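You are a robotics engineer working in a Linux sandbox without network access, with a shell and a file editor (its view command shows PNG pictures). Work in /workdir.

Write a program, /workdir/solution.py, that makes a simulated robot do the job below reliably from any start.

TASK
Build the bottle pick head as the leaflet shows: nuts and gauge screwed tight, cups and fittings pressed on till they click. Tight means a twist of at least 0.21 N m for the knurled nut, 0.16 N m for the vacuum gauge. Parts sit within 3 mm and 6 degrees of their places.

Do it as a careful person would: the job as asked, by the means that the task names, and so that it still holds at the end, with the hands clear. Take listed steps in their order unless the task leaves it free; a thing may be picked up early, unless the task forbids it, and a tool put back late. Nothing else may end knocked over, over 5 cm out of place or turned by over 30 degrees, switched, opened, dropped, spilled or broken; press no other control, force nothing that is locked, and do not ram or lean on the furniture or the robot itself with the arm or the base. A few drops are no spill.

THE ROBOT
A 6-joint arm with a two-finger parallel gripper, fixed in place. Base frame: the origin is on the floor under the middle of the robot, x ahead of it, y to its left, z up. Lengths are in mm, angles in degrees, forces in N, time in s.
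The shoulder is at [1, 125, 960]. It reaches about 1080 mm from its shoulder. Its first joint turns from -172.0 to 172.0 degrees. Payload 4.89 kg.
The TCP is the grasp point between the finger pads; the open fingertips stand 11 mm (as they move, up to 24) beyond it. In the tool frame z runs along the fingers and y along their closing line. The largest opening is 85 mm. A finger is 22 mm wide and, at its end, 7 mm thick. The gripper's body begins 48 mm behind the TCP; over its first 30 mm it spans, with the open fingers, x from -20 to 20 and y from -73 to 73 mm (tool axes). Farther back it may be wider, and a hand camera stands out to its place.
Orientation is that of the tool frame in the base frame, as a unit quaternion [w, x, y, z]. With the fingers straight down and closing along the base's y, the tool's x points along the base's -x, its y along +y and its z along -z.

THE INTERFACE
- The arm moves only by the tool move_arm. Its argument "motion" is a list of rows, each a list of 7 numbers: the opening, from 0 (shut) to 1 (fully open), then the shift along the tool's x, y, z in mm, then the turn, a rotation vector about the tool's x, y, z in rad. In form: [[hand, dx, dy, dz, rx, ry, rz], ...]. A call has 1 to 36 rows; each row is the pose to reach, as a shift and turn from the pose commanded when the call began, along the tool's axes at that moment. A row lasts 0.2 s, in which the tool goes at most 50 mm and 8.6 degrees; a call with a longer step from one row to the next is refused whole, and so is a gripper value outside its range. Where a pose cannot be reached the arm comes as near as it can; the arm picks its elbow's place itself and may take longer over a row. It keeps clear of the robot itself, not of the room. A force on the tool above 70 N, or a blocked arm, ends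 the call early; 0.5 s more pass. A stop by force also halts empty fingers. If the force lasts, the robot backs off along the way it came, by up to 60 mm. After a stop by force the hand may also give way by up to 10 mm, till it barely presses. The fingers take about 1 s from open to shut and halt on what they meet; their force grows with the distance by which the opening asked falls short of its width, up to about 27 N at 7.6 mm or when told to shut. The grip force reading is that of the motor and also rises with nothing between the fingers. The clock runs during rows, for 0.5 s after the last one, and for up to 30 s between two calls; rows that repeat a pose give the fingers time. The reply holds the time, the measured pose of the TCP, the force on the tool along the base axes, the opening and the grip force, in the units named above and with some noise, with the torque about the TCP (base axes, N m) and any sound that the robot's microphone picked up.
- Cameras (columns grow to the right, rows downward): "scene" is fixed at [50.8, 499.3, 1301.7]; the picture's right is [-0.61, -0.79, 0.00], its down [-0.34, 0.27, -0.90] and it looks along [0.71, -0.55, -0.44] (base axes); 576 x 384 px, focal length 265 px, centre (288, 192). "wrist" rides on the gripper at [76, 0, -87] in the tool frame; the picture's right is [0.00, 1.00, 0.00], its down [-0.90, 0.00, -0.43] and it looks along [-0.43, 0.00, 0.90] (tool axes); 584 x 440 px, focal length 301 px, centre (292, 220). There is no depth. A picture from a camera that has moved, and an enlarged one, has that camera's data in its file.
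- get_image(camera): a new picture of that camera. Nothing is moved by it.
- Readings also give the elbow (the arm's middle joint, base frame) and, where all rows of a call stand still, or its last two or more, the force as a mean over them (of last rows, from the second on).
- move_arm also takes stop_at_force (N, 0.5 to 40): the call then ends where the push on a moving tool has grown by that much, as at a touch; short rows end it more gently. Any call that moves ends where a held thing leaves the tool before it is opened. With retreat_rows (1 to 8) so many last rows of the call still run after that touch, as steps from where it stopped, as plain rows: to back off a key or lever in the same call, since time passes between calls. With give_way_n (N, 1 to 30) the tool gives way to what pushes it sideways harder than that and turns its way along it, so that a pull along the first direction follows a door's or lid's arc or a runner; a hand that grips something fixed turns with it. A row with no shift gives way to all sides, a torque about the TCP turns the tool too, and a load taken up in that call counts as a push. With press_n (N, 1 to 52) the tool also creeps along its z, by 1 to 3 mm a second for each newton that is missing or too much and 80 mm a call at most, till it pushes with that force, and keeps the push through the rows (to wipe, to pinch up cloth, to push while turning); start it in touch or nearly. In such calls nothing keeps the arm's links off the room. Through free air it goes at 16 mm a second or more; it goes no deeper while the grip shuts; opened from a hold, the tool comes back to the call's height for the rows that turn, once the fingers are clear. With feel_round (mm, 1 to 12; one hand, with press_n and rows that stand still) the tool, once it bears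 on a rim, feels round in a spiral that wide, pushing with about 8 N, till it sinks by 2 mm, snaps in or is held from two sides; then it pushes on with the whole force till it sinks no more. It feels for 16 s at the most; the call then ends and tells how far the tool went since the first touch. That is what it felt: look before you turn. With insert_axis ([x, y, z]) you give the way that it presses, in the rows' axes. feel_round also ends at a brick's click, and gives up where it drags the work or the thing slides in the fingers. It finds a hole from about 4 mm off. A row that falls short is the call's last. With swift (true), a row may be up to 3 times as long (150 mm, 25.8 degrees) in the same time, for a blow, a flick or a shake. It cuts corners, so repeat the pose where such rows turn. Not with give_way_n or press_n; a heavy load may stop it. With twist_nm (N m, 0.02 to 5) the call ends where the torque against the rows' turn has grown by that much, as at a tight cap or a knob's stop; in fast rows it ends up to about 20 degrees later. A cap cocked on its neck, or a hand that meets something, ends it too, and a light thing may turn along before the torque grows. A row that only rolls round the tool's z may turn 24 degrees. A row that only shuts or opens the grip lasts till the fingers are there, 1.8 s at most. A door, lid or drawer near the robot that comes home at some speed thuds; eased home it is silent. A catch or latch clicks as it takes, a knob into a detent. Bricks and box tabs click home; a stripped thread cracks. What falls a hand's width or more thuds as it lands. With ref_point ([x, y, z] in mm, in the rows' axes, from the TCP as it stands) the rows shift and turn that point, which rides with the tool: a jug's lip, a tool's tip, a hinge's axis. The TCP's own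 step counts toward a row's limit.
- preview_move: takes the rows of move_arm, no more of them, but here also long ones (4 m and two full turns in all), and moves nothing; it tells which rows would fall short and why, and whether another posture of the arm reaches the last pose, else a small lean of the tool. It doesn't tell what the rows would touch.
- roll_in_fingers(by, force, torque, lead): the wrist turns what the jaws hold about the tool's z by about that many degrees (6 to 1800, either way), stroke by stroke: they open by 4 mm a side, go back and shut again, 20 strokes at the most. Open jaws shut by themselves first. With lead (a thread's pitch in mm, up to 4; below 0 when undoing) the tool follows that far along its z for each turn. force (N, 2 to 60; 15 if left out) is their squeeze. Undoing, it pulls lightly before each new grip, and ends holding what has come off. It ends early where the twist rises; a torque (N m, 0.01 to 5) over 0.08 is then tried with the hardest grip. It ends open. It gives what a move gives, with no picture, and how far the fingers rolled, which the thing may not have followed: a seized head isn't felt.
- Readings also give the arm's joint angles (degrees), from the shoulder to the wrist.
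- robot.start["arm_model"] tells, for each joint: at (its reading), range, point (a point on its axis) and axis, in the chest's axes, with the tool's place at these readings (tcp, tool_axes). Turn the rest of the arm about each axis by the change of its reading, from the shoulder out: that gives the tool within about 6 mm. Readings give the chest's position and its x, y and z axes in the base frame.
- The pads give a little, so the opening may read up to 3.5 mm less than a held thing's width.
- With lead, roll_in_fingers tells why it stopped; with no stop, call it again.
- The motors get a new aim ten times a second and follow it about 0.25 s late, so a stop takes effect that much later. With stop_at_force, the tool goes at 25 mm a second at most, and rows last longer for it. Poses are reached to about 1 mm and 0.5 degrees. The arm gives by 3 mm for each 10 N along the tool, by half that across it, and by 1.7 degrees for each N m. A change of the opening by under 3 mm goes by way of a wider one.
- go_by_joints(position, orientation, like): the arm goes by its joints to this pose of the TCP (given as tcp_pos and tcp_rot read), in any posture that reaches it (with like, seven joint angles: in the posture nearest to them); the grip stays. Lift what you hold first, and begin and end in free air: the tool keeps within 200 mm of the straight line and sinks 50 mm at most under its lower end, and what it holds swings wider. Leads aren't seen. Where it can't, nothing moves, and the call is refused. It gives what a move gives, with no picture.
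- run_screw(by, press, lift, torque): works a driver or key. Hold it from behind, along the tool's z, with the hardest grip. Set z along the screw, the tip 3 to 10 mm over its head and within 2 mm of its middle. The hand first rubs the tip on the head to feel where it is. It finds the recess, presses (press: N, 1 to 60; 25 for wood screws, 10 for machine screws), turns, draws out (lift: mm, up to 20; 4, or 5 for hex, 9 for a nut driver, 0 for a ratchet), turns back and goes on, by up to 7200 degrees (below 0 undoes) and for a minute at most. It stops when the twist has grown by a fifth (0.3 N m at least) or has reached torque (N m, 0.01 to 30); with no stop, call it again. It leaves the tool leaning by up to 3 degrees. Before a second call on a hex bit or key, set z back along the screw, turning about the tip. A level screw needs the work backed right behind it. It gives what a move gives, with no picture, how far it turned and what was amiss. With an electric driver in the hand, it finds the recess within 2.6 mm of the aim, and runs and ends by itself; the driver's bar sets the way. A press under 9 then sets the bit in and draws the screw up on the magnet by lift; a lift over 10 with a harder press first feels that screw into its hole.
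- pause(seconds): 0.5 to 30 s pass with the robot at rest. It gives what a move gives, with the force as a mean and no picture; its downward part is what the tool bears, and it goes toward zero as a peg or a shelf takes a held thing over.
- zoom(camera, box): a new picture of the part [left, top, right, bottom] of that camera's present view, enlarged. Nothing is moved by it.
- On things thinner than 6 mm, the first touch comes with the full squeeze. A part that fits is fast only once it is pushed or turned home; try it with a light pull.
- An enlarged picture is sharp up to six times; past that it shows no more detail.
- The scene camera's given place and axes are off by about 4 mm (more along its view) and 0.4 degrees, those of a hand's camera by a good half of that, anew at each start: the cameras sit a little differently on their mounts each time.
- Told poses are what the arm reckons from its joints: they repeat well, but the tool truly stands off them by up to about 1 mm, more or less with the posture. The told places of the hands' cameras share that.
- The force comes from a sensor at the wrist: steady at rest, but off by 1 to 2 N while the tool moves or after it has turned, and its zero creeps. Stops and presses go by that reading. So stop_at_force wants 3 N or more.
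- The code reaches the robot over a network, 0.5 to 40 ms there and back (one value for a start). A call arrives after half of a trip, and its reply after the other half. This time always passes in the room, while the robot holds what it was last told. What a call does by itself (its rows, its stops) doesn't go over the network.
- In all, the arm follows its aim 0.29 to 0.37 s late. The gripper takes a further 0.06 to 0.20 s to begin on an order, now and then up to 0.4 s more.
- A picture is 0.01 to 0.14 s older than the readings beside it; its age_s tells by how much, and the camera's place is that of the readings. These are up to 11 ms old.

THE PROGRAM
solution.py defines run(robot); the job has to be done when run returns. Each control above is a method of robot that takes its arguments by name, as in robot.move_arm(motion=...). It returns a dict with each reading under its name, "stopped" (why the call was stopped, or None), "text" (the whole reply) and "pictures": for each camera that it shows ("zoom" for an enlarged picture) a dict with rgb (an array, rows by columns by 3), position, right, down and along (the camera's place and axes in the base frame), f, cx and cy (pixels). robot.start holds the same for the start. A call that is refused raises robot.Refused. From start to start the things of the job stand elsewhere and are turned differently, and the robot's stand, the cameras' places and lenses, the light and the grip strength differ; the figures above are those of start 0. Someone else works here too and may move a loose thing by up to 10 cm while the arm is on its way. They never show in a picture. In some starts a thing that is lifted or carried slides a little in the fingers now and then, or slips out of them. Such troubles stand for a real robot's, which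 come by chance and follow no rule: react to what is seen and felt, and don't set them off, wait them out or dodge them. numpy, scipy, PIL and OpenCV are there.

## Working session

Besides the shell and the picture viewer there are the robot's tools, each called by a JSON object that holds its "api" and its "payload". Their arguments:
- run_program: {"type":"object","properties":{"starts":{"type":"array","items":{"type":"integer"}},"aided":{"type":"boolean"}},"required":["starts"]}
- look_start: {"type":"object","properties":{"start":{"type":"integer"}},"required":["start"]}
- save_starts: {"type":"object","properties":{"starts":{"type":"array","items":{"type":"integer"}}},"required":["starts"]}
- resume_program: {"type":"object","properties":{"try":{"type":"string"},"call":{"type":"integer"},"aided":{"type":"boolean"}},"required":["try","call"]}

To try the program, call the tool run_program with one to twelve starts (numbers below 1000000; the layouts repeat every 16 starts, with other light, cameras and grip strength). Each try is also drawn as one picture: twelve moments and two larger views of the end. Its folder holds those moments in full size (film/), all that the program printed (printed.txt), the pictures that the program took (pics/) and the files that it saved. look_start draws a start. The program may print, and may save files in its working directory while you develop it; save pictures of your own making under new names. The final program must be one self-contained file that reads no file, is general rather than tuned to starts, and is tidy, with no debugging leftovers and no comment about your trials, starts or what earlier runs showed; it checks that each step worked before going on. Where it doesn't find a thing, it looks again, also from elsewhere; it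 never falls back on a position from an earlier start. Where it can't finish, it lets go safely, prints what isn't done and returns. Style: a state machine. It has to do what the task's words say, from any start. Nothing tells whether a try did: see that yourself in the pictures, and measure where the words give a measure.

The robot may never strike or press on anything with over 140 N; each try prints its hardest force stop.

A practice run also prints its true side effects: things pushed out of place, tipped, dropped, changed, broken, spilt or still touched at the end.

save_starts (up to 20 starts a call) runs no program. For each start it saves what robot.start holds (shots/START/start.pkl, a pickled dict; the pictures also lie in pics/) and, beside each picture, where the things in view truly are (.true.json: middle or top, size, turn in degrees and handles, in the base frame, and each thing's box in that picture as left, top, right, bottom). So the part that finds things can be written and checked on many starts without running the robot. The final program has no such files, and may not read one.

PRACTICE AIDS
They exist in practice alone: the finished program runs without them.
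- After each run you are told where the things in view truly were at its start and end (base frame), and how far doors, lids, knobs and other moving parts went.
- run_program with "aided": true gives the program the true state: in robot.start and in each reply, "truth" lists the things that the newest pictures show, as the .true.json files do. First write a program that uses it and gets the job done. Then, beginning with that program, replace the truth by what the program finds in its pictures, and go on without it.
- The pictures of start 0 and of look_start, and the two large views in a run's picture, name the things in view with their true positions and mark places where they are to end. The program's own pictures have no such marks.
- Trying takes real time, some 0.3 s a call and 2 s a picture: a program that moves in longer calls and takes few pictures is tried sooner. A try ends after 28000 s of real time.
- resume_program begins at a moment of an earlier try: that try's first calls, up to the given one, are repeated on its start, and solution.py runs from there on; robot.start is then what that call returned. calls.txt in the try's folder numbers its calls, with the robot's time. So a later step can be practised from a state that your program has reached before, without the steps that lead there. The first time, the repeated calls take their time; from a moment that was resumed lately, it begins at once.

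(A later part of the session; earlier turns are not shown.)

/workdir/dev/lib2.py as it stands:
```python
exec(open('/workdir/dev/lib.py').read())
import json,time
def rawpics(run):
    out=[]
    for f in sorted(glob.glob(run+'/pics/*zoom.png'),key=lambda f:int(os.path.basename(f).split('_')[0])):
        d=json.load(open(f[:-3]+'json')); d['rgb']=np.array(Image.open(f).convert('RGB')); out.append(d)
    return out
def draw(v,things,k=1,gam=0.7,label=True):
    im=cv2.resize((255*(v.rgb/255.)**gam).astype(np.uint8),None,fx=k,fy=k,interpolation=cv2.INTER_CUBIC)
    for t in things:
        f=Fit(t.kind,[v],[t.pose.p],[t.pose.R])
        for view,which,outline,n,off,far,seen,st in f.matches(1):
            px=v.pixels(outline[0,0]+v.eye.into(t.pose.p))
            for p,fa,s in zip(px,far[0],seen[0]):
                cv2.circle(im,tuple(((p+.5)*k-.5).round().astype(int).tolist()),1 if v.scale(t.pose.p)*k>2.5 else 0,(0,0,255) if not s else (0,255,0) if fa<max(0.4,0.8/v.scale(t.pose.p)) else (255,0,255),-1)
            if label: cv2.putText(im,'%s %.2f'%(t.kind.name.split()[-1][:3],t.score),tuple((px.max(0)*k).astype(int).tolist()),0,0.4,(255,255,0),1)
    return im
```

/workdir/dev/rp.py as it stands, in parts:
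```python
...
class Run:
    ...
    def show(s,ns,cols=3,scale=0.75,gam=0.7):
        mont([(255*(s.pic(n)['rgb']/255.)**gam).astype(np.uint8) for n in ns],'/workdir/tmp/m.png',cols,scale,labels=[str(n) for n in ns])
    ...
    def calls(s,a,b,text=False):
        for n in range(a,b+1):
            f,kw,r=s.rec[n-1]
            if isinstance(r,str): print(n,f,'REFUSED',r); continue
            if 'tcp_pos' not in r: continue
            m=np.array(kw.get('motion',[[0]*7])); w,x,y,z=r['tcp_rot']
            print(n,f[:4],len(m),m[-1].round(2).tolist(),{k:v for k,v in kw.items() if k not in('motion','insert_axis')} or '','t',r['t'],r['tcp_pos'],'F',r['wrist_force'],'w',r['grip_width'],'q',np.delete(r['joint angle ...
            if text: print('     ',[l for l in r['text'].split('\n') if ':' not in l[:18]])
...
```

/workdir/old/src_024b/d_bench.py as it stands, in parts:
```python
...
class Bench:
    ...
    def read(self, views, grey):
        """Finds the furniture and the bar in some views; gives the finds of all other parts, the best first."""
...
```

{"api": "run_program", "payload": {"starts": [176,178,180,181,183,184,187,190], "aided": true}}

```text
start 176: the program ran to its end; ended at 1152 s after 514 calls; force stops 0; side effects: none; picture: runs/033_start176/film.png
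truly, at the start (base frame, mm): coil spring middle [603.0, 575.0, 752.0], turned -80.0 degrees; coil spring middle [788.0, 339.0, 752.0], turned 152.0 degrees; cup stem middle [798.0, 504.0, 790.0], turned -5.0 degrees; coil spring middle [884.0, 531.0, 752.0], turned 141.0 degrees; cup stem middle [793.0, 453.0, 790.0], turned -5.0 degrees; coil spring middle [675.0, 57.0, 752.0], turned 145.0 degrees; cup stem middle [788.0, 401.0, 790.0], turned -5.0 degrees; spacer sleeve middle [886.0, 465.0, 754.0], turned -27.0 degrees; spacer sleeve middle [715.0, 462.0, 772.0], turned 118.0 degrees; keeper bar middle [583.0, 189.0, 756.0], turned -95.0 degrees; suction cup middle [681.0, -302.0, 755.0], turned 72.0 degrees; suction cup middle [746.0, -283.0, 754.0], turned -23.0 degrees; suction cup middle [600.0, -193.0, 755.0], turned -8.0 degrees; suction cup middle [840.0, -249.0, 755.0], turned 38.0 degrees; knurled nut middle [557.0, 208.0, 750.0], turned 120.0 degrees; blue air fitting middle [656.0, 129.0, 758.0], turned 95.0 degrees
truly, at the end (base frame, mm): coil spring middle [771.0, 71.0, 800.0], turned -90.0 degrees; cup stem middle [770.0, 71.0, 816.0], turned -33.0 degrees; coil spring middle [770.0, 176.0, 800.0], turned 63.0 degrees; cup stem middle [770.0, 124.0, 816.0], turned 34.0 degrees; coil spring middle [770.0, 124.0, 800.0], turned 111.0 degrees; cup stem middle [770.0, 176.0, 816.0], turned -21.0 degrees; coil spring middle [770.0, 229.0, 800.0], turned 144.0 degrees; cup stem middle [770.0, 228.0, 816.0], turned -169.0 degrees; spacer sleeve middle [770.0, 291.0, 806.0], turned -88.0 degrees; spacer sleeve middle [770.0, 10.0, 806.0], turned 115.0 degrees; keeper bar middle [583.0, 189.0, 756.0], turned -95.0 degrees; suction cup middle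 [681.0, -302.0, 755.0], turned 72.0 degrees; suction cup middle [746.0, -283.0, 754.0], turned -23.0 degrees; suction cup middle [600.0, -193.0, 755.0], turned -8.0 degrees; suction cup middle [840.0, -249.0, 755.0], turned 38.0 degrees; knurled nut middle [557.0, 208.0, 750.0], turned 120.0 degrees
put: forced
put: forced
put: forced
put: forced
Not done: keeper bar, knurled nut, knurled nut, suction cup, suction cup, suction cup, suction cup, red air fitting, blue air fitting, vacuum gauge
cpu 192 wall 1076

start 178: the program ran to its end; ended at 1163 s after 502 calls; force stops 0; side effects: none; picture: runs/033_start178/film.png
truly, at the start (base frame, mm): coil spring middle [122.0, 649.0, 748.0], turned 67.0 degrees; cup stem middle [137.0, 936.0, 790.0], turned 45.0 degrees; cup stem middle [174.0, 900.0, 790.0], turned 45.0 degrees; coil spring middle [398.0, 730.0, 752.0], turned 19.0 degrees; cup stem middle [211.0, 863.0, 790.0], turned 45.0 degrees; cup stem middle [247.0, 826.0, 790.0], turned 45.0 degrees; spacer sleeve middle [1.0, 945.0, 754.0], turned 10.0 degrees; spacer sleeve middle [38.0, 986.0, 754.0], turned 3.0 degrees; keeper bar middle [262.0, 542.0, 756.0], turned -44.0 degrees; suction cup middle [303.0, 403.0, 755.0], turned -110.0 degrees; suction cup middle [702.0, 361.0, 755.0], turned -47.0 degrees; suction cup middle [455.0, 293.0, 755.0], turned -37.0 degrees; suction cup middle [397.0, 382.0, 755.0], turned -122.0 degrees; knurled nut middle [-38.0, 860.0, 747.0], turned -147.0 degrees; blue air fitting middle [383.0, 509.0, 758.0], turned 83.0 degrees; knurled nut middle [242.0, 606.0, 753.0], turned 138.0 degrees
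truly, at the end (base frame, mm): coil spring middle [349.0, 669.0, 800.0], turned 139.0 degrees; cup stem middle [423.0, 595.0, 816.0], turned -12.0 degrees; coil spring middle [423.0, 595.0, 800.0], turned 155.0 degrees; cup stem middle [387.0, 632.0, 816.0], turned 101.0 degrees; coil spring middle [312.0, 706.0, 800.0], turned 18.0 degrees; cup stem middle [350.0, 669.0, 816.0], turned 30.0 degrees; coil spring middle [386.0, 631.0, 800.0], turned 169.0 degrees; cup stem middle [312.0, 706.0, 816.0], turned 26.0 degrees; spacer sleeve middle [466.0, 552.0, 806.0], turned -35.0 degrees; spacer sleeve middle [269.0, 749.0, 806.0], turned -27.0 degrees; keeper bar middle [262.0, 542.0, 756.0], turned -44.0 degrees; suction cup middle [303.0, 403.0, 755.0], turned -110.0 degrees; suction cup middle [702.0, 361.0, 755.0], turned -47.0 degrees; suction cup middle [455.0, 293.0, 755.0], turned -37.0 degrees; suction cup middle [397.0, 382.0, 755.0], turned -122.0 degrees; knurled nut middle [-38.0, 860.0, 747.0], turned -147.0 degrees
pick: the spacer sleeve seems to have moved
look: the spacer sleeve is no longer where it was
put: forced
put: forced
put: forced
Not done: keeper bar, knurled nut, knurled nut, suction cup, suction cup, suction cup, suction cup, red air fitting, blue air fitting, vacuum gauge
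cpu 193 wall 1100

start 180: the program ran to its end; ended at 1343 s after 569 calls; force stops 0; side effects: none; picture: runs/033_start180/film.png
truly, at the start (base frame, mm): coil spring middle [707.0, 504.0, 752.0], turned 61.0 degrees; cup stem middle [715.0, 438.0, 790.0], turned 10.0 degrees; coil spring middle [806.0, 413.0, 752.0], turned 162.0 degrees; cup stem middle [724.0, 387.0, 790.0], turned 10.0 degrees; coil spring middle [778.0, 269.0, 752.0], turned 84.0 degrees; cup stem middle [733.0, 335.0, 790.0], turned 10.0 degrees; cup stem middle [742.0, 284.0, 790.0], turned 10.0 degrees; spacer sleeve middle [830.0, 313.0, 754.0], turned -136.0 degrees; spacer sleeve middle [554.0, 504.0, 754.0], turned -145.0 degrees; keeper bar middle [555.0, 50.0, 756.0], turned -90.0 degrees; suction cup middle [575.0, -136.0, 756.0], turned 37.0 degrees; suction cup middle [610.0, 38.0, 755.0], turned 121.0 degrees; suction cup middle [696.0, -331.0, 773.0], turned 156.0 degrees; suction cup middle [818.0, -184.0, 755.0], turned -151.0 degrees; knurled nut middle [533.0, 442.0, 747.0], turned -142.0 degrees; blue air fitting middle [563.0, -283.0, 758.0], turned -43.0 degrees
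truly, at the end (base frame, mm): coil spring middle [719.0, -28.0, 800.0], turned 16.0 degrees; cup stem middle [720.0, 24.0, 816.0], turned 32.0 degrees; coil spring middle [719.0, 24.0, 800.0], turned 134.0 degrees; cup stem middle [720.0, 76.0, 816.0], turned -6.0 degrees; coil spring middle [720.0, 76.0, 800.0], turned 84.0 degrees; cup stem middle [720.0, 128.0, 816.0], turned 25.0 degrees; coil spring middle [720.0, 128.0, 800.0], turned -134.0 degrees; cup stem middle [720.0, -28.0, 816.0], turned -17.0 degrees; spacer sleeve middle [720.0, 190.0, 806.0], turned -136.0 degrees; spacer sleeve middle [720.0, -90.0, 806.0], turned -145.0 degrees; keeper bar middle [555.0, 50.0, 756.0], turned -90.0 degrees; suction cup middle [575.0, -136.0, 756.0], turned 37.0 degrees; suction cup middle [610.0, 38.0, 755.0], turned 121.0 degrees; suction cup middle [696.0, -331.0, 773.0], turned 156.0 degrees; suction cup middle [818.0, -184.0, 755.0], turned -151.0 degrees; knurled nut middle [533.0, 442.0, 747.0], turned -142.0 degrees
put: the coil spring seems to have moved
put: forced
put: forced
Not done: keeper bar, knurled nut, knurled nut, suction cup, suction cup, suction cup, suction cup, red air fitting, blue air fitting, vacuum gauge
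cpu 245 wall 1218

start 181: the program ran to its end; ended at 1133 s after 503 calls; force stops 0; side effects: none; picture: runs/033_start181/film.png
truly, at the start (base frame, mm): coil spring middle [783.0, 453.0, 752.0], turned -122.0 degrees; cup stem middle [723.0, 527.0, 790.0], turned -3.0 degrees; coil spring middle [659.0, 511.0, 770.0], turned 24.0 degrees; cup stem middle [720.0, 475.0, 790.0], turned -3.0 degrees; coil spring middle [534.0, 555.0, 752.0], turned 0.0 degrees; cup stem middle [717.0, 423.0, 790.0], turned -3.0 degrees; coil spring middle [462.0, 512.0, 752.0], turned 76.0 degrees; cup stem middle [715.0, 371.0, 790.0], turned -3.0 degrees; spacer sleeve middle [458.0, 367.0, 754.0], turned -14.0 degrees; spacer sleeve middle [649.0, 638.0, 754.0], turned 92.0 degrees; keeper bar middle [505.0, 200.0, 756.0], turned -90.0 degrees; suction cup middle [567.0, 149.0, 755.0], turned 168.0 degrees; suction cup middle [543.0, -83.0, 773.0], turned -150.0 degrees; suction cup middle [710.0, -113.0, 773.0], turned -55.0 degrees; suction cup middle [522.0, 15.0, 755.0], turned -117.0 degrees; knurled nut middle [786.0, 499.0, 747.0], turned 58.0 degrees
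truly, at the end (base frame, mm): coil spring middle [670.0, 278.0, 800.0], turned -137.0 degrees; cup stem middle [670.0, 122.0, 816.0], turned 71.0 degrees; coil spring middle [670.0, 226.0, 800.0], turned -36.0 degrees; cup stem middle [670.0, 174.0, 816.0], turned 169.0 degrees; coil spring middle [670.0, 122.0, 800.0], turned -30.0 degrees; cup stem middle [670.0, 226.0, 816.0], turned 35.0 degrees; coil spring middle [670.0, 174.0, 800.0], turned 71.0 degrees; cup stem middle [670.0, 278.0, 816.0], turned -3.0 degrees; spacer sleeve middle [669.0, 340.0, 806.0], turned -1.0 degrees; spacer sleeve middle [670.0, 61.0, 806.0], turned 93.0 degrees; keeper bar middle [505.0, 200.0, 756.0], turned -90.0 degrees; suction cup middle [567.0, 149.0, 755.0], turned 168.0 degrees; suction cup middle [543.0, -83.0, 773.0], turned -150.0 degrees; suction cup middle [710.0, -113.0, 773.0], turned -55.0 degrees; suction cup middle [522.0, 15.0, 755.0], turned -117.0 degrees; knurled nut middle [786.0, 499.0, 747.0], turned 58.0 degrees
put: forced
put: forced
put: forced
put: forced
Not done: keeper bar, knurled nut, knurled nut, suction cup, suction cup, suction cup, suction cup, red air fitting, blue air fitting, vacuum gauge
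cpu 192 wall 1085

start 183: the program ran to its end; ended at 1619 s after 705 calls; force stops 0; side effects: none; picture: runs/033_start183/film.png
truly, at the start (base frame, mm): coil spring middle [274.0, 528.0, 752.0], turned 61.0 degrees; cup stem middle [279.0, 834.0, 790.0], turned 40.0 degrees; coil spring middle [313.0, 891.0, 752.0], turned 46.0 degrees; cup stem middle [313.0, 794.0, 790.0], turned 40.0 degrees; cup stem middle [346.0, 754.0, 790.0], turned 40.0 degrees; cup stem middle [379.0, 715.0, 790.0], turned 40.0 degrees; spacer sleeve middle [456.0, 709.0, 754.0], turned -74.0 degrees; spacer sleeve middle [412.0, 680.0, 754.0], turned -33.0 degrees; keeper bar middle [428.0, 428.0, 756.0], turned -45.0 degrees; suction cup middle [797.0, 438.0, 755.0], turned 164.0 degrees; suction cup middle [661.0, 275.0, 773.0], turned 130.0 degrees; suction cup middle [585.0, 323.0, 755.0], turned -153.0 degrees; suction cup middle [646.0, 168.0, 755.0], turned 53.0 degrees; knurled nut middle [317.0, 668.0, 765.0], turned -98.0 degrees; blue air fitting middle [715.0, 462.0, 758.0], turned -148.0 degrees; knurled nut middle [431.0, 781.0, 747.0], turned -30.0 degrees
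truly, at the end (base frame, mm): coil spring middle [526.0, 562.0, 800.0], turned 46.0 degrees; cup stem middle [600.0, 489.0, 816.0], turned 59.0 degrees; coil spring middle [600.0, 489.0, 800.0], turned -6.0 degrees; cup stem middle [564.0, 526.0, 816.0], turned 57.0 degrees; coil spring middle [489.0, 601.0, 800.0], turned 111.0 degrees; cup stem middle [526.0, 563.0, 816.0], turned 42.0 degrees; coil spring middle [563.0, 526.0, 800.0], turned -73.0 degrees; cup stem middle [489.0, 600.0, 816.0], turned -158.0 degrees; spacer sleeve middle [446.0, 644.0, 806.0], turned -73.0 degrees; spacer sleeve middle [643.0, 445.0, 806.0], turned -122.0 degrees; keeper bar middle [428.0, 428.0, 756.0], turned -45.0 degrees; suction cup middle [700.0, 544.0, 755.0], turned 133.0 degrees; suction cup middle [661.0, 275.0, 773.0], turned 130.0 degrees; suction cup middle [585.0, 323.0, 755.0], turned -153.0 degrees; knurled nut middle [317.0, 668.0, 765.0], turned -98.0 degrees; blue air fitting middle [715.0, 462.0, 758.0], turned -148.0 degrees
put: forced
put: forced
put: forced
put: forced
Not done: keeper bar, knurled nut, knurled nut, suction cup, suction cup, suction cup, suction cup, red air fitting, blue air fitting, vacuum gauge
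cpu 382 wall 1516

start 184: the program ran to its end; ended at 1792 s after 789 calls; force stops 0; side effects: none; picture: runs/033_start184/film.png
truly, at the start (base frame, mm): cup stem middle [799.0, 445.0, 790.0], turned 0.0 degrees; coil spring middle [724.0, 530.0, 752.0], turned 22.0 degrees; cup stem middle [800.0, 393.0, 790.0], turned 0.0 degrees; coil spring middle [587.0, 153.0, 748.0], turned -92.0 degrees; cup stem middle [800.0, 341.0, 790.0], turned 0.0 degrees; coil spring middle [627.0, 430.0, 752.0], turned 32.0 degrees; cup stem middle [800.0, 289.0, 790.0], turned 0.0 degrees; spacer sleeve middle [662.0, 104.0, 749.0], turned -85.0 degrees; spacer sleeve middle [584.0, 478.0, 754.0], turned 166.0 degrees; keeper bar middle [611.0, 20.0, 756.0], turned -92.0 degrees; suction cup middle [539.0, -7.0, 755.0], turned 89.0 degrees; suction cup middle [844.0, -368.0, 755.0], turned 2.0 degrees; suction cup middle [752.0, -410.0, 755.0], turned -65.0 degrees; suction cup middle [673.0, -96.0, 755.0], turned 83.0 degrees; knurled nut middle [877.0, 358.0, 747.0], turned -105.0 degrees; blue air fitting middle [863.0, 94.0, 758.0], turned 61.0 degrees
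truly, at the end (base frame, mm): coil spring middle [769.0, -29.0, 800.0], turned -31.0 degrees; cup stem middle [770.0, -29.0, 816.0], turned -80.0 degrees; coil spring middle [770.0, 24.0, 800.0], turned -14.0 degrees; cup stem middle [770.0, 24.0, 816.0], turned 30.0 degrees; coil spring middle [770.0, 129.0, 800.0], turned -2.0 degrees; cup stem middle [770.0, 76.0, 816.0], turned 124.0 degrees; coil spring middle [770.0, 76.0, 800.0], turned 13.0 degrees; cup stem middle [770.0, 128.0, 816.0], turned -51.0 degrees; spacer sleeve middle [770.0, 190.0, 806.0], turned -158.0 degrees; spacer sleeve middle [770.0, -90.0, 806.0], turned 165.0 degrees; keeper bar middle [611.0, 20.0, 756.0], turned -92.0 degrees; suction cup middle [539.0, -7.0, 755.0], turned 89.0 degrees; suction cup middle [844.0, -368.0, 755.0], turned 2.0 degrees; suction cup middle [752.0, -410.0, 755.0], turned -65.0 degrees; suction cup middle [673.0, -96.0, 755.0], turned 83.0 degrees; knurled nut middle [877.0, 358.0, 747.0], turned -105.0 degrees
put: the coil spring sits badly in the fingers
recover: forced
put: the coil spring slipped out of the fingers
pick: the coil spring seems to have moved
look: the coil spring is no longer where it was
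put: the coil spring slipped out of the fingers
put: the coil spring slipped out of the fingers
put: the coil spring sits badly in the fingers
put: forced
put: the cup stem slipped out of the fingers
put: forced
put: forced
put: the cup stem slipped out of the fingers
put: the cup stem slipped out of the fingers
put: forced
Not done: keeper bar, knurled nut, knurled nut, suction cup, suction cup, suction cup, suction cup, red air fitting, blue air fitting, vacuum gauge
cpu 247 wall 1426

start 187: the program ran to its end; ended at 1041 s after 476 calls; force stops 0; side effects: none; picture: runs/033_start187/film.png
truly, at the start (base frame, mm): coil spring middle [517.0, -55.0, 752.0], turned -19.0 degrees; cup stem middle [700.0, 109.0, 790.0], turned 0.0 degrees; coil spring middle [600.0, 186.0, 752.0], turned -145.0 degrees; cup stem middle [700.0, 57.0, 790.0], turned 0.0 degrees; cup stem middle [700.0, 5.0, 790.0], turned 0.0 degrees; coil spring middle [504.0, -319.0, 752.0], turned 167.0 degrees; cup stem middle [700.0, -47.0, 790.0], turned 0.0 degrees; spacer sleeve middle [583.0, -153.0, 754.0], turned 103.0 degrees; spacer sleeve middle [516.0, -93.0, 754.0], turned -128.0 degrees; keeper bar middle [530.0, -411.0, 756.0], turned -88.0 degrees; suction cup middle [578.0, -448.0, 756.0], turned -85.0 degrees; suction cup middle [550.0, -760.0, 755.0], turned 68.0 degrees; suction cup middle [457.0, -497.0, 755.0], turned -13.0 degrees; suction cup middle [608.0, -704.0, 773.0], turned -93.0 degrees; knurled nut middle [459.0, -330.0, 747.0], turned 102.0 degrees; blue air fitting middle [560.0, -638.0, 758.0], turned 14.0 degrees
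truly, at the end (base frame, mm): coil spring middle [671.0, -325.0, 800.0], turned 75.0 degrees; cup stem middle [670.0, -379.0, 816.0], turned 35.0 degrees; coil spring middle [669.0, -379.0, 800.0], turned -169.0 degrees; cup stem middle [670.0, -326.0, 816.0], turned 79.0 degrees; coil spring middle [670.0, -274.0, 800.0], turned -118.0 degrees; cup stem middle [670.0, -274.0, 816.0], turned 0.0 degrees; coil spring middle [669.0, -222.0, 800.0], turned 166.0 degrees; cup stem middle [670.0, -222.0, 816.0], turned -60.0 degrees; spacer sleeve middle [670.0, -160.0, 806.0], turned 104.0 degrees; spacer sleeve middle [670.0, -440.0, 806.0], turned -158.0 degrees; keeper bar middle [530.0, -411.0, 756.0], turned -88.0 degrees; suction cup middle [578.0, -448.0, 756.0], turned -85.0 degrees; suction cup middle [457.0, -497.0, 755.0], turned -13.0 degrees; suction cup middle [608.0, -704.0, 773.0], turned -93.0 degrees; knurled nut middle [459.0, -330.0, 747.0], turned 102.0 degrees; blue air fitting middle [560.0, -638.0, 758.0], turned 14.0 degrees
put: the coil spring slipped out of the fingers
put: forced
pick: the cup stem seems to have moved
look: the cup stem is no longer where it was
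put: forced
put: forced
Not done: keeper bar, knurled nut, knurled nut, suction cup, suction cup, suction cup, suction cup, red air fitting, blue air fitting, vacuum gauge
cpu 160 wall 973

start 190: the program ran to its end; ended at 692 s after 312 calls; force stops 0; side effects: none; picture: runs/033_start190/film.png
truly, at the start (base frame, mm): coil spring middle [572.0, 486.0, 752.0], turned 112.0 degrees; cup stem middle [801.0, 486.0, 790.0], turned 13.0 degrees; coil spring middle [524.0, 444.0, 752.0], turned 114.0 degrees; cup stem middle [812.0, 435.0, 790.0], turned 13.0 degrees; coil spring middle [482.0, 104.0, 752.0], turned -10.0 degrees; cup stem middle [824.0, 384.0, 790.0], turned 13.0 degrees; cup stem middle [835.0, 333.0, 790.0], turned 13.0 degrees; spacer sleeve middle [820.0, 157.0, 754.0], turned -79.0 degrees; spacer sleeve middle [668.0, 367.0, 754.0], turned 179.0 degrees; keeper bar middle [540.0, 59.0, 756.0], turned -90.0 degrees; suction cup middle [615.0, -416.0, 755.0], turned -76.0 degrees; suction cup middle [630.0, -277.0, 755.0], turned 113.0 degrees; suction cup middle [839.0, -199.0, 773.0], turned -180.0 degrees; suction cup middle [523.0, -273.0, 755.0], turned -128.0 degrees; knurled nut middle [695.0, 505.0, 747.0], turned 109.0 degrees; blue air fitting middle [599.0, 44.0, 758.0], turned 60.0 degrees
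truly, at the end (base frame, mm): coil spring middle [720.0, 24.0, 800.0], turned 66.0 degrees; cup stem middle [720.0, -28.0, 816.0], turned -2.0 degrees; coil spring middle [720.0, 76.0, 800.0], turned 84.0 degrees; cup stem middle [720.0, 24.0, 816.0], turned -3.0 degrees; coil spring middle [721.0, 130.0, 800.0], turned -11.0 degrees; cup stem middle [720.0, 76.0, 816.0], turned 0.0 degrees; coil spring middle [721.0, -28.0, 800.0], turned 134.0 degrees; cup stem middle [720.0, 129.0, 816.0], turned -3.0 degrees; spacer sleeve middle [720.0, -90.0, 806.0], turned -76.0 degrees; spacer sleeve middle [720.0, 190.0, 806.0], turned 164.0 degrees; keeper bar middle [540.0, 59.0, 756.0], turned -90.0 degrees; suction cup middle [615.0, -416.0, 755.0], turned -76.0 degrees; suction cup middle [630.0, -277.0, 755.0], turned 113.0 degrees; suction cup middle [839.0, -199.0, 773.0], turned -180.0 degrees; suction cup middle [523.0, -273.0, 755.0], turned -128.0 degrees; blue air fitting middle [599.0, 44.0, 758.0], turned 60.0 degrees
put: forced
Not done: keeper bar, knurled nut, knurled nut, suction cup, suction cup, suction cup, suction cup, red air fitting, blue air fitting, vacuum gauge
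cpu 83 wall 680
```

```bash
cd /workdir; for s in 176 178 180 181 183 184 187 190; do echo "== $s"; grep -A6 "FORCED TOP" runs/033_start$s/log.txt | cut -c1-190 | grep -v "^--" | grep -E "TOP|SHOVE|SEARCH|TROUBLE|> move"; grep -c CRASH runs/033_start$s/log.txt; done
```

```text
== 176
  529 #245 FORCED TOP SHOVE spring [  34.9 -100.6    8.4] tilt 89 s0.53 axis [-0.3 -0.9  0. ]
  529 #245    SHOVE [-25.9  10.7   0. ] lean 0 cost 8.8 
  563 #263 SEARCH [  9. -90.   8.]: spring [ 21.5 -94.8   7.9] tilt 88 s0.58; spring [52.7 32.1 32.8] tilt 30 s0.43; spring [-27.5 -80.5 -35.9] tilt 75 s0.28; spring [-29.3  74.8 -33.7] tilt
  599 #278       > move stop_=3.5 | row 6: touch |  F [-0.1, -0.1, 0.1] w 15.2  
  722 #336 FORCED TOP SHOVE stem [249.4   0.8 -42.9] tilt 90 s0.57 axis [-0.2 -1.   0. ]
  722 #336    SHOVE [-25.9  10.7   0. ] lean 0 cost 10.3 
  756 #354 SEARCH [224.  12. -43.]: stem [236.6   8.6 -43.1] tilt 90 s0.59; stem [277.6 167.9 -26.8] tilt 75 s0.28; stem [51.2  3.4 46.1] tilt 14 s0.26; stem [255.5  46.7 -36.8] tilt 87 s0.2
  803 #368       > move stop_=3.5 | row 7: touch |  F [0.1, 0.1, 0.1] w 11.5  
  976 #440 FORCED TOP SHOVE stem [194.4 129.9 -42.6] tilt 90 s0.68 axis [ 0.4 -0.9  0. ]
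  976 #440    SHOVE [ 0. 28.  0.] lean 0 cost 8.2 
 1010 #458 SEARCH [194. 158. -43.]: stem [190.  152.3 -42.9] tilt 90 s0.56; stem [65.2 12.9 13.8] tilt 104 s0.30; stem [ 61.4 141.   39.4] tilt 38 s0.28; stem [71.  18.2 46.7] tilt 170 s0.28
 1046 #471       > move stop_=3.5 | row 8: touch |  F [0.6, 0.1, 0.5] w 11.5  
0
== 178
  321 #160 FORCED TOP SHOVE spring [-124.6  173.   -43.6] tilt 85 s0.50 axis [ 0.4 -0.9  0.1]
  321 #160    SHOVE [ 0. 28.  0.] lean 0 cost 12.8 
  357 #178 SEARCH [-125.  201.  -44.]: spring [-122.8  197.   -45.1] tilt 89 s0.55; spring [-20.3  61.9 -36.6] tilt 88 s0.20; spring [-24.4  78.8 -38.1] tilt 88 s0.20; spring [-20.3  40.  -3
  397 #194       > move stop_=3.5 | row 7: touch |  F [0.1, 0.1, 0.1] w 15.2  
  587 #272 FORCED TOP SHOVE stem [181.3 130.1 -42.9] tilt 90 s0.52 axis [0.9 0.5 0. ]
  587 #272    SHOVE [-10.7  25.9   0. ] lean 0 cost 8.2 
  620 #289 SEARCH [171. 156. -43.]: stem [178.6 136.4 -42.8] tilt 90 s0.56; stem [ 81.1 176.7 -40.3] tilt 101 s0.21; stem [ 57.7 141.8  36.7] tilt 138 s0.20; stem [-0.2 85.7  1.5] tilt 152 s
  654 #302       > move stop_=3.5 | row 8: touch |  F [0.1, -0.3, 0.7] w 11.5  
  844 #376 FORCED TOP SHOVE stem [124.5  25.9 -42.9] tilt 86 s0.51 axis [-0.8 -0.6  0.1]
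  844 #376    SHOVE [25.9 10.7  0. ] lean 0 cost 8.1 
  883 #394 SEARCH [150.  37. -43.]: stem [145.6  35.2 -43.1] tilt 90 s0.52; stem [ 82.4 -88.4 -35.2] tilt 103 s0.35; stem [ -3.3 -59.6  33.7] tilt 135 s0.28; stem [ 0.7 84.7 -1.6] tilt 167 s
  932 #409       > move stop_=3.5 | row 5: touch |  F [0.0, 0.2, 0.0] w 11.5  
0
== 180
  228 #105 FORCED TOP SHOVE spring [-81.8  84.5 -45.1] tilt 89 s0.45 axis [1. 0. 0.]
  228 #105    SHOVE [ 19.8 -19.8   0. ] lean 0 cost 16.9 
  265 #122 SEARCH [-62.  65. -45.]: spring [-64.4  72.8 -44.1] tilt 88 s0.53; spring [-23.5 -77.3 -39.5] tilt 83 s0.19; spring [ 99.3 210.9 -24. ] tilt 60 s0.14 
  298 #136       > move stop_=3.5 | row 5: touch |  F [0.1, 0.1, 0.8] w 15.1  
  998 #432 FORCED TOP SHOVE stem [154.5 168.2 -42.8] tilt 90 s0.67 axis [ 0.2 -1.  -0. ]
  998 #432    SHOVE [28. -0.  0.] lean 0 cost 8.2 
 1033 #450 SEARCH [182. 168. -43.]: stem [154.6 167.2 -42.7] tilt 89 s0.54; stem [65.9 18.3 13.4] tilt 82 s0.37; stem [69.4 22.2 45.7] tilt 167 s0.32; stem [47.1 65.1 47.6] tilt 2 s0.26 (8s)
 1074 #464       > move stop_=3.5 | row 32: touch |  F [0.8, -0.2, 0.3] w 11.5  
 1192 #508 FORCED TOP SHOVE stem [ 165.5 -124.6  -42.8] tilt 90 s0.57 axis [-0.6 -0.8  0. ]
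 1192 #508    SHOVE [-19.8  19.8   0. ] lean 0 cost 8.2 
 1227 #526 SEARCH [ 146. -105.  -43.]: stem [ 158.3 -115.1  -42.9] tilt 90 s0.46; stem [63.1 32.4 16.6] tilt 98 s0.30; stem [  66.2 -168.6   12.6] tilt 101 s0.27; stem [  0.  -84.5   1.7] ti
 1276 #542       > move stop_=3.5 | row 7: touch |  F [0.7, 0.0, 0.5] w 11.5  
0
== 181
  453 #213 FORCED TOP SHOVE spring [-143.4  295.9  -43.4] tilt 85 s0.49 axis [ 0.7 -0.7  0.1]
  453 #213    SHOVE [28. -0.  0.] lean 0 cost 11.6 
  487 #230 SEARCH [-115.  296.  -43.]: spring [-122.7  292.5  -44.4] tilt 88 s0.43 
  525 #246       > move stop_=3.5 | row 11: touch |  F [1.0, -0.1, 0.5] w 15.0  
  817 #373 FORCED TOP SHOVE stem [154.6   1.7 -43. ] tilt 90 s0.60 axis [-1.   0.2  0. ]
  817 #373    SHOVE [25.9 10.7  0. ] lean 0 cost 8.1 
  852 #391 SEARCH [180.  12. -43.]: stem [176.3   7.  -43.1] tilt 89 s0.58; stem [  65.9 -127.5   15.4] tilt 95 s0.33; stem [ 80.5 -96.8 -39.7] tilt 76 s0.21; stem [223.4 -11.5 -44.1] tilt 9
  890 #404       > move stop_=3.5 | row 8: touch |  F [-0.3, 0.3, 0.3] w 11.5  
 1018 #458 FORCED TOP SHOVE stem [176.1 -11.  -42.9] tilt 90 s0.67 axis [-0. -1.  0.]
 1018 #458    SHOVE [-10.7  25.9   0. ] lean 0 cost 8.2 
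 1053 #476 SEARCH [165.  15. -43.]: stem [165.4  13.6 -43. ] tilt 89 s0.48; stem [  65.  -127.2   16.5] tilt 94 s0.28; stem [ 81.2 -94.8 -38.4] tilt 105 s0.28; stem [ 83.3 140.3 -43.4] tilt 
0
== 183
  490 #228 FORCED TOP SHOVE stem [134.1  98.6 -42.7] tilt 90 s0.55 axis [-0.9 -0.5  0. ]
  490 #228    SHOVE [28. -0.  0.] lean 0 cost 8.2 
  525 #246 SEARCH [162.  99. -43.]: stem [148.1 114.6 -41.6] tilt 89 s0.54; stem [249.  256.5 -29.6] tilt 74 s0.27; stem [ 0.1 84.8  1.4] tilt 161 s0.23; stem [ 79.6 -71.5 -31.5] tilt 93 s0.
  571 #260       > move stop_=3.5 | row 8: touch |  F [0.6, -0.1, 1.1] w 12.0  
  976 #435 FORCED TOP SHOVE stem [ 175.4 -242.5  -42.6] tilt 92 s0.55 axis [-0.9  0.3 -0. ]
  976 #435    SHOVE [10.7 25.9  0. ] lean 0 cost 9.2 
 1012 #452 SEARCH [ 186. -217.  -43.]: stem [ 179.2 -229.9  -42.3] tilt 89 s0.52; stem [  58.8 -147.4   44.2] tilt 149 s0.25; stem [ 78.3 -92.3 -38.3] tilt 100 s0.15 (8s)
 1219 #537 FORCED TOP SHOVE stem [168.6  29.6 -42.5] tilt 90 s0.63 axis [-0.1 -1.  -0. ]
 1219 #537    SHOVE [28. -0.  0.] lean 0 cost 8.2 
 1253 #555 SEARCH [197.  30. -43.]: stem [179.4  29.8 -42.2] tilt 90 s0.55; stem [ 66.1 163.5  14.7] tilt 98 s0.30; stem [256.5  32.9  -9.7] tilt 11 s0.17 (7s)
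 1296 #570       > move stop_=3.5 | row 31: touch |  F [0.8, 0.6, 0.8] w 11.7  
0
== 184
  167 #84 FORCED TOP SHOVE sleeve [-58.3  54.4 -42.4] tilt 89 s0.72 axis [1.  0.1 0. ]
  167 #84    SHOVE [ -0. -28.   0.] lean 0 cost 18.5 
  200 #101 SEARCH [-58.  26. -42.]: sleeve [-60.8  44.7 -42.6] tilt 90 s0.47; sleeve [ -13.2 -103.6  -41.7] tilt 88 s0.17; sleeve [-196.7  -72.5  -35.9] tilt 63 s0.13 
  234 #115       > move stop_=3.5 | row 4: touch |  F [-0.3, 0.5, 0.7] w 18.4  
  320 #147 FORCED TOP SHOVE spring [-132.7  103.4  -44. ] tilt 86 s0.53 axis [-1.   0.   0.1]
  320 #147    SHOVE [ 0. 28.  0.] lean 0 cost 14.8 
  352 #164 SEARCH [-133.  131.  -44.]: spring [-131.3  107.9  -43.9] tilt 90 s0.32; spring [-20.5  61.5 -36.3] tilt 86 s0.19; spring [-20.4  42.6 -36.3] tilt 87 s0.16; spring [-22.2  88.2 -3
  393 #181 TROUBLE put the coil spring sits badly in the fingers
  812 #383 FORCED TOP SHOVE spring [ 65.4 453.7 -44.4] tilt 86 s0.45 axis [0.9 0.4 0.1]
  812 #383    SHOVE [ 0. 28.  0.] lean 0 cost 8.4 
  847 #401 SEARCH [ 65. 482. -44.]: spring [ 67.8 466.9 -44.8] tilt 86 s0.47 
  867 #410 TROUBLE put the coil spring sits badly in the fingers
0
== 187
  366 #184 FORCED TOP SHOVE spring [-97.6 209.3 -43.3] tilt 85 s0.47 axis [ 0.6  0.8 -0.1]
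  366 #184    SHOVE [-10.7 -25.9   0. ] lean 0 cost 11.1 
  398 #201 SEARCH [-108.  183.  -43.]: spring [-106.5  187.4  -44.1] tilt 89 s0.52; spring [-24.6  56.3 -37.8] tilt 90 s0.26; spring [-20.4  82.8 -38.9] tilt 88 s0.18; spring [-20.6  32.6 -3
  435 #215       > move stop_=3.5 | row 10: touch |  F [-0.2, 0.1, 0.3] w 15.1  
  558 #272 FORCED TOP SHOVE stem [150.2 233.9 -42.7] tilt 90 s0.61 axis [ 1.  -0.1  0. ]
  558 #272    SHOVE [ 19.8 -19.8   0. ] lean 0 cost 8.2 
  593 #290 SEARCH [170. 214. -43.]: stem [166.7 214.  -43.9] tilt 87 s0.55; stem [ 52.7 150.1  48.4] tilt 165 s0.31; stem [110.  227.5 -40.6] tilt 100 s0.18; stem [ 91.3 355.7 -20.7] tilt 10
  614 #296 TROUBLE pick the cup stem seems to have moved
  887 #415 FORCED TOP SHOVE stem [162.4  28.  -42.8] tilt 90 s0.60 axis [-0. -1.  0.]
  887 #415    SHOVE [10.7 25.9  0. ] lean 0 cost 8.2 
  923 #433 SEARCH [173.  54. -43.]: stem [170.   50.9 -42.6] tilt 89 s0.60; stem [ 66.7 165.2  12.6] tilt 102 s0.32; stem [ 78.7 -92.8 -34.8] tilt 94 s0.30; stem [ 0.4 85.6  1.4] tilt 164 s0
  965 #446       > move stop_=3.5 | row 33: touch |  F [0.3, -0.1, 0.4] w 11.7  
0
== 190
0
```

```bash
cd /workdir && ./lg 184 140 470 190 | grep -v "examine"; ./lg 180 130 400 190 | grep -B6 -A8 "seems to"
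```

```text
#147 FORCED TOP SHOVE spring [-132.7 103.4 -44.] tilt 86 s0.53 axis [-1. 0. 0.1]
#147 SHOVE [0. 28. 0.] lean 0 cost 14.8 
#164 SEARCH [-133. 131. -44.]: spring [-131.3 107.9 -43.9] tilt 90 s0.32; spring [-20.5 61.5 -36.3] tilt 86 s0.19; spring [-20.4 42.6 -36.3] tilt 87 s0.16; spring [-22.2 88.2 -36.] tilt 87 s
#176 PLAN spring [-131.4 107.4 -43.8] tilt 86 s0.44 cost 20.6 lean 41 hold [0.2 0. 26.3] slant 45 open 29 -> SEAT 
#181 TROUBLE put the coil spring sits badly in the fingers
#183 hold slid=False [1. 0.1 26.5] slant 43.9 | still s0.55 
#183 FORCED DROP coil spring [-129.9 139. -6.9]
#184 TROUBLE recover forced
#197 SEARCH [-132. 152. 19.]: spring [-150.5 141.4 -43.6] tilt 90 s0.33; spring [-20.3 61.6 -36.8] tilt 86 s0.18; spring [-20.4 40.9 -36.9] tilt 86 s0.16; spring [-22. 89. -36.2] tilt 86 s0.
#209 PLAN spring [-149.9 141. -43.6] tilt 88 s0.50 cost 19.7 lean 43 hold [0.2 0. 26.3] slant 45 open 29 -> SEAT 
#216 hold slid=False [0.4 0.2 26.5] slant 44.7 | still s0.53 
#218 > move stop_=3.5 | row 6: touch | F [0.1, -0.4, 0.5] w 15.1 
#219 > move press=5 feel_=2 | row 5: it sank and bears again, or is held from two sides; the commanded pose is now the m | F [0.5, -1.2, 0.2] w 15.1 [1.5, 0.3, -4.3] 
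#219 lower True off [1.5 0.3 1.3] lean 45 
#229 PLAN spring [-94. 379.8 -39.5] tilt 1 s0.70 cost 1.7 lean 1 hold [0. 0. 20.3] slant 0 open 29 -> SEAT 
#235 > move | row 16: the held thing left the tool; the commanded pose is now the measured one | F [0.3, 0.9, -0.3] w 0.0 
#236 TROUBLE put the coil spring slipped out of the fingers
#249 SEARCH [-109. 157. 11.]: spring [-103.2 240.9 -39.8] tilt 3 s0.53; spring [-26.1 78. -39.2] tilt 87 s0.16; spring [42.1 74.4 30.8] tilt 56 s0.15; spring [-20. 33.8 -37.1] tilt 89 s0.14 
#253 PLAN spring [-103.5 240.9 -39.3] tilt 0 s0.67 cost 1.7 lean 0 hold [0. 0. 20.3] slant 0 open 29 -> SEAT 
#255 TROUBLE pick the coil spring seems to have moved
#262 TROUBLE look the coil spring is no longer where it was
#276 SEARCH [-104. 241. -39.]: spring [-124.9 336.5 -39.1] tilt 3 s0.52; spring [-21.9 89.3 -36.3] tilt 87 s0.23; spring [-26.2 70.2 -36.3] tilt 84 s0.17 
#280 PLAN spring [-125.8 336.2 -39.1] tilt 1 s0.65 cost 1.7 lean 1 hold [0. 0. 20.3] slant 0 open 29 -> SEAT 
#287 hold slid=False [-0. 0.1 20.5] slant 0.2 | still s0.57 
#289 > move stop_=3.5 | row 12: touch | F [0.2, 0.3, 0.3] w 15.1 
#289 lower True off [-0. 0.1 0.8] lean 0 
#299 PLAN spring [3.6 479.5 -40.2] tilt 1 s0.63 cost 1.7 lean 1 hold [0. 0. 20.3] slant 0 open 29 -> SEAT 
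#306 > move | row 13: the held thing left the tool; the commanded pose is now the measured one | F [-0.7, 0.5, 0.7] w 0.0 
#307 TROUBLE put the coil spring slipped out of the fingers
#334 SEARCH [50. -25. 54.]: spring [73. -23.5 12.4] tilt 1 s0.52; spring [82.4 82. -30.] tilt 88 s0.30; spring [-25.3 -78.6 -36.9] tilt 85 s0.26; spring [-28.1 67.5 -32.5] tilt 55 s0.22 
#338 PLAN spring [72.9 -23.6 13.1] tilt 1 s0.65 cost 1.7 lean 1 hold [0. 0. 20.3] slant 0 open 29 -> SEAT 
#345 hold slid=False [0.1 0.1 20.] slant 0.3 | still s0.57 
#347 > move stop_=3.5 | row 11: touch | F [0.5, 0.2, 0.8] w 15.7 
#347 lower True off [0.3 -0.1 0.8] lean 0 
#357 PLAN spring [44.8 483.6 -39.4] tilt 1 s0.65 cost 1.7 lean 1 hold [0. 0. 20.3] slant 0 open 29 -> SEAT 
#363 > move | row 12: the held thing left the tool; the commanded pose is now the measured one | F [0.1, -0.5, -0.2] w 0.0 
#364 TROUBLE put the coil spring slipped out of the fingers
#377 SEARCH [114. 412. 19.]: spring [65. 453.5 -44.] tilt 87 s0.42 
#383 FORCED TOP SHOVE spring [65.4 453.7 -44.4] tilt 86 s0.45 axis [0.9 0.4 0.1]
#383 SHOVE [0. 28. 0.] lean 0 cost 8.4 
#401 SEARCH [65. 482. -44.]: spring [67.8 466.9 -44.8] tilt 86 s0.47 
#405 PLAN spring [68.1 467. -44.8] tilt 85 s0.53 cost 21.9 lean 40 hold [0.2 0. 26.3] slant 45 open 29 -> SEAT 
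#410 TROUBLE put the coil spring sits badly in the fingers
#412 hold slid=False [0.7 0.1 26.2] slant 45.6 | still s0.57 
#414 > move stop_=4 | row 20: touch | F [0.2, -0.1, 1.3] w 15.1 
#429 SEARCH [-58. 520. -6.]: spring [-41.3 490.3 -39.6] tilt 2 s0.51 
#433 PLAN spring [-40. 490.9 -39.5] tilt 0 s0.66 cost 1.6 lean 0 hold [0. 0. 20.3] slant 0 open 29 -> SEAT 
#441 hold slid=False [-0.2 0.2 20.3] slant 0.4 | still s0.58 
#443 > move stop_=3.5 | row 7: touch | F [0.3, 0.2, 0.1] w 15.1 
#444 > move press=5 feel_=2 | row 5: it sank and bears again, or is held from two sides; the commanded pose is now the m | F [0.7, 0.8, -0.4] w 15.1 [-1.0, -1.3, -3.9] 
#444 lower True off [-0.6 -1.3 0.1] lean 0 
#454 PLAN stem [79.5 238.8 -2.2] tilt 0 s0.64 cost 0.7 lean 0 hold [0. 0. 31.3] slant 0 open 25 -> SEAT 
#460 FORCED DROP cup stem [160.2 159.9 16.]
#461 TROUBLE put forced
#207 PLAN stem [72.1 234.1 -2.8] tilt 0 s0.56 cost 0.7 lean 0 hold [0. 0. 31.3] slant 0 open 25 -> SEAT 
#214 hold slid=True [11.8 0.4 44.4] slant 14.3 | still s0.10 
#216 hold slid=False [11.8 0.4 44.4] slant 14.5 | still s0.35 
#218 > move stop_=3.5 | row 8: touch | F [0.1, 0.2, 0.5] w 11.5 
#219 > move press=5 feel_=2 | row 5: it sank and bears again, or is held from two sides; the commanded pose is now the m | F [0.2, -0.1, 0.3] w 11.5 [0.8, 2.5, -13.4] 
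#219 lower False off [1.5 3.1 25.6] lean 15 
#221 TROUBLE put the coil spring seems to have moved
#223 hold slid=True [5. 0.4 51.6] slant 11.3 | still s0.19 
#226 > move stop_=4 | row 22: touch | F [-0.6, 0.0, 1.0] w 11.5 
#234 examine spring [50. 78. 8.3] tilt 0 s0.00 -> None 
#246 SEARCH [-50. 497. 71.]: stem [-41.7 498.8 -6.5] tilt 0 s0.64; stem [39.8 339.2 12.1] tilt 6 s0.32; stem [69.5 340.2 -18.7] tilt 79 s0.28 (6s)
#283 examine gauge [-183.6 -173.1 -32.8] tilt 6 s0.40 -> [-0.5 -0.2 -0.1] tilt 0 s0.66 
#290 examine spring [78.4 -83.5 -36.5] tilt 84 s0.22 -> None 
#297 examine spring [78.5 -61.4 -37.1] tilt 84 s0.21 -> None 
#303 examine spring [37.4 72.4 15.6] tilt 39 s0.21 -> None 
```

```bash
cd /workdir && ./lg 180 205 380 260; python - <<'EOF'
exec(open('/workdir/dev/rp.py').read())
R=Run(180); R.show([214,216,221,223,230,233],3,0.7)
R.calls(210,226)
for n in (214,216,221,223):
    r=R.rec[n-1][2]
    for t in r.get('truth') or []:
        if 'stem' in t['name'] or 'spring' in t['name']: print(n,t['name'],t['centre'],t.get('tilt'))
EOF
```

```text
#207 examine stem [71.8 233.9 -2.9] tilt 1 s0.42 -> [0.3 0.1 0.1] tilt 0 s0.56 
#207 PLAN stem [72.1 234.1 -2.8] tilt 0 s0.56 cost 0.7 lean 0 hold [0. 0. 31.3] slant 0 open 25 -> SEAT 
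#214 hold slid=True [11.8 0.4 44.4] slant 14.3 | still s0.10 
#216 hold slid=False [11.8 0.4 44.4] slant 14.5 | still s0.35 
#218 > move stop_=3.5 | row 8: touch | F [0.1, 0.2, 0.5] w 11.5 
#219 > move press=5 feel_=2 | row 5: it sank and bears again, or is held from two sides; the commanded pose is now the m | F [0.2, -0.1, 0.3] w 11.5 [0.8, 2.5, -13.4] 
#219 lower False off [1.5 3.1 25.6] lean 15 
#221 TROUBLE put the coil spring seems to have moved
#223 hold slid=True [5. 0.4 51.6] slant 11.3 | still s0.19 
#226 > move stop_=4 | row 22: touch | F [-0.6, 0.0, 1.0] w 11.5 
#234 examine spring [50. 78. 8.3] tilt 0 s0.00 -> None 
#246 SEARCH [-50. 497. 71.]: stem [-41.7 498.8 -6.5] tilt 0 s0.64; stem [39.8 339.2 12.1] tilt 6 s0.32; stem [69.5 340.2 -18.7] tilt 79 s0.28 (6s)
#283 examine gauge [-183.6 -173.1 -32.8] tilt 6 s0.40 -> [-0.5 -0.2 -0.1] tilt 0 s0.66 
#290 examine spring [78.4 -83.5 -36.5] tilt 84 s0.22 -> None 
#297 examine spring [78.5 -61.4 -37.1] tilt 84 s0.21 -> None 
#303 examine spring [37.4 72.4 15.6] tilt 39 s0.21 -> None 
#336 examine spring [-29.4 -80.2 -36.6] tilt 75 s0.20 -> None 
#342 examine spring [47.7 76.3 8.9] tilt 82 s0.19 -> [-2.6 -1.7 0.3] tilt 55 s0.40 
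#342 survey bar [-114.9 -0.1 -35.6] tilt 0 s0.77; nut [139.1 -39.1 -44.5] tilt 0 s0.72; nut [-137.5 391.4 -44.3] tilt 1 s0.69; cup [26.5 -381.1 -18.9] tilt 0 s0.67; cup [-59.9 -12.2 -36.7] tilt 1 s0.65; cup [148.5 -233.5 -36.6] tilt 2 s0.63; fitting [-106.3 -3
#346 examine spring [45.1 74.6 9.2] tilt 55 s0.40 -> [0.4 -0.5 -2.4] tilt 56 s0.63 
#346 PLAN spring [45.5 74.1 6.9] tilt 56 s0.63 cost 9.4 lean 11 hold [-5.8 0. 23.3] slant 45 open 29 -> SEAT 
#353 hold slid=False [-5.8 -0. 23.9] slant 45.9 | still s0.48 
#355 > move stop_=3.5 | row 11: touch | F [-0.5, 0.2, 0.2] w 15.1 
#355 lower True off [0.2 -0.2 0.7] lean 46 
#361 examine spring [50. 78. 8.3] tilt 0 s0.00 -> [0.1 -0.2 -0.7] tilt 0 s0.59 
#365 examine stem [62.7 285.1 -2.6] tilt 0 s0.48 -> [0.4 -0. -0.2] tilt 0 s0.51 
#365 PLAN stem [63.2 285.1 -2.8] tilt 0 s0.51 cost 0.7 lean 0 hold [0. 0. 31.3] slant 0 open 25 -> SEAT 
#372 hold slid=False [0.4 0.1 31.4] slant 0.4 | still s0.36 
#374 > move stop_=3.5 | row 32: touch | F [0.2, 0.5, 0.5] w 12.0 
#374 lower True off [0.1 0.1 -0.3] lean 0 
#380 examine stem [50. 78. 23.5] tilt 0 s0.00 -> [0.5 0.4 -0.2] tilt 0 s0.57 
210 move 16 [0.29, 0.37, 0.02, 49.48, -0.0, 0.0, 0.0] {'stop_at_force': 6} t 491.3 [740.8, 284.3, 819.6] F [-0.2, 0.6, 0.2] w 24.4 q [12, 44, 78, 122, 90, 12] 
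211 move 2 [0.0, 0.0, 0.0, 0.0, 0.0, 0.0, 0.0]  t 492.8 [740.8, 284.4, 819.7] F [-0.5, 0.6, 0.4] w 11.5 q [12, 44, 78, 122, 90, 12] 
212 move 6 [0.0, 0.02, 0.35, -20.03, 0.0, 0.0, 0.0] {'stop_at_force': 15} t 494.8 [741.1, 285.1, 839.3] F [0.5, -0.3, -1.4] w 11.5 q [12, 42, 77, 120, 90, 12] 
213 move 26 [0.0, 22.41, -155.81, -72.64, 0.0, -0.0, 0.0]  t 501.1 [718.4, 128.8, 911.4] F [1.0, -0.2, -1.1] w 11.5 q [0, 29, 88, 117, 90, 0] 
215 move 9 [0.0, -0.83, -0.49, -15.05, -0.01, -0.25, -0.07]  t 505.3 [719.0, 128.7, 927.2] F [0.2, 0.4, -0.8] w 11.5 q [-1, 24, 99, 137, 88, -5] 
217 move 8 [0.0, 4.47, -0.07, 17.68, 0.0, -0.0, -0.0] {'stop_at_force': 5} t 509.4 [718.9, 128.4, 908.3] F [0.2, 0.1, 0.1] w 11.5 q [-1, 25, 100, 140, 89, -5] 
218 move 33 [0.0, 13.48, -0.02, 51.93, 0.0, 0.0, 0.0] {'stop_at_force': 3.5} t 511.6 [719.3, 128.9, 900.1] F [0.1, 0.2, 0.5] w 11.5 q [-1, 26, 101, 141, 89, -5] stopped in row 8: the force on the tool changed by as much as was aske
219 move 5 [0.0, 0.0, 0.0, 0.0, 0.0, 0.0, 0.0] {'press_n': 5, 'feel_round': 2} t 518.6 [720.7, 131.6, 886.2] F [0.2, -0.1, 0.3] w 11.5 q [-1, 27, 102, 144, 88, -5] stopped in row 5: it sank and bears again, or is held from two sides; 
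220 move 13 [0.0, -9.17, -2.33, -39.48, 0.01, 0.02, -0.0] {'stop_at_force': 15} t 521.9 [719.8, 128.7, 926.9] F [0.0, -0.1, -1.2] w 11.5 q [-1, 24, 99, 137, 88, -5] 
222 move 11 [0.0, -6.28, 0.07, -24.2, 0.0, 0.0, 0.0] {'stop_at_force': 12} t 525.0 [719.6, 128.8, 951.6] F [0.3, 0.0, -0.7] w 11.5 q [-1, 22, 98, 134, 88, -5] 
224 move 36 [0.0, 51.19, 412.43, 84.3, -0.05, 0.05, -0.27]  t 534.9 [661.3, 538.0, 857.1] F [0.9, 0.0, -0.5] w 11.5 q [33, 46, 71, 128, 93, 13] 
225 move 6 [0.0, 28.22, 22.91, -20.62, -0.0, 0.0, -0.02]  t 536.8 [623.7, 548.1, 872.1] F [1.1, -0.3, -0.9] w 11.5 q [35, 42, 75, 128, 93, 14] 
226 move 33 [0.0, 11.6, 0.55, 58.86, 0.0, 0.0, 0.0] {'stop_at_force': 4} t 541.8 [624.1, 549.2, 834.7] F [-0.6, 0.0, 1.0] w 11.5 q [36, 45, 76, 132, 93, 14] stopped in row 22: the force on the tool changed by as much as was ask
214 coil spring [719.0, -28.0, 800.0] 0
214 cup stem [715.0, 438.0, 790.0] 0
214 coil spring [719.0, 23.0, 800.0] 0
214 cup stem [724.0, 387.0, 790.0] 0
214 coil spring [720.0, 76.0, 800.0] 0
214 cup stem [733.0, 335.0, 790.0] 0
214 coil spring [715.0, 124.0, 799.0] 117
214 cup stem [710.0, 128.0, 864.0] 20
216 coil spring [719.0, -28.0, 800.0] 0
216 cup stem [715.0, 438.0, 790.0] 0
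216 coil spring [719.0, 23.0, 800.0] 0
216 cup stem [724.0, 387.0, 790.0] 0
216 coil spring [720.0, 76.0, 800.0] 0
216 cup stem [733.0, 335.0, 790.0] 0
216 coil spring [715.0, 124.0, 799.0] 117
216 cup stem [722.0, 128.0, 879.0] 6
221 coil spring [719.0, -28.0, 800.0] 0
221 cup stem [715.0, 438.0, 790.0] 0
221 coil spring [719.0, 23.0, 800.0] 0
221 cup stem [724.0, 387.0, 790.0] 0
221 coil spring [720.0, 76.0, 800.0] 0
221 cup stem [733.0, 335.0, 790.0] 0
221 coil spring [715.0, 124.0, 799.0] 123
221 cup stem [727.0, 129.0, 879.0] 3
223 coil spring [719.0, -28.0, 800.0] 0
223 cup stem [715.0, 438.0, 790.0] 0
223 coil spring [719.0, 23.0, 800.0] 0
223 cup stem [724.0, 387.0, 790.0] 0
223 coil spring [720.0, 76.0, 800.0] 0
223 cup stem [733.0, 335.0, 790.0] 0
223 coil spring [715.0, 124.0, 799.0] 123
223 cup stem [727.0, 129.0, 903.0] 3
```

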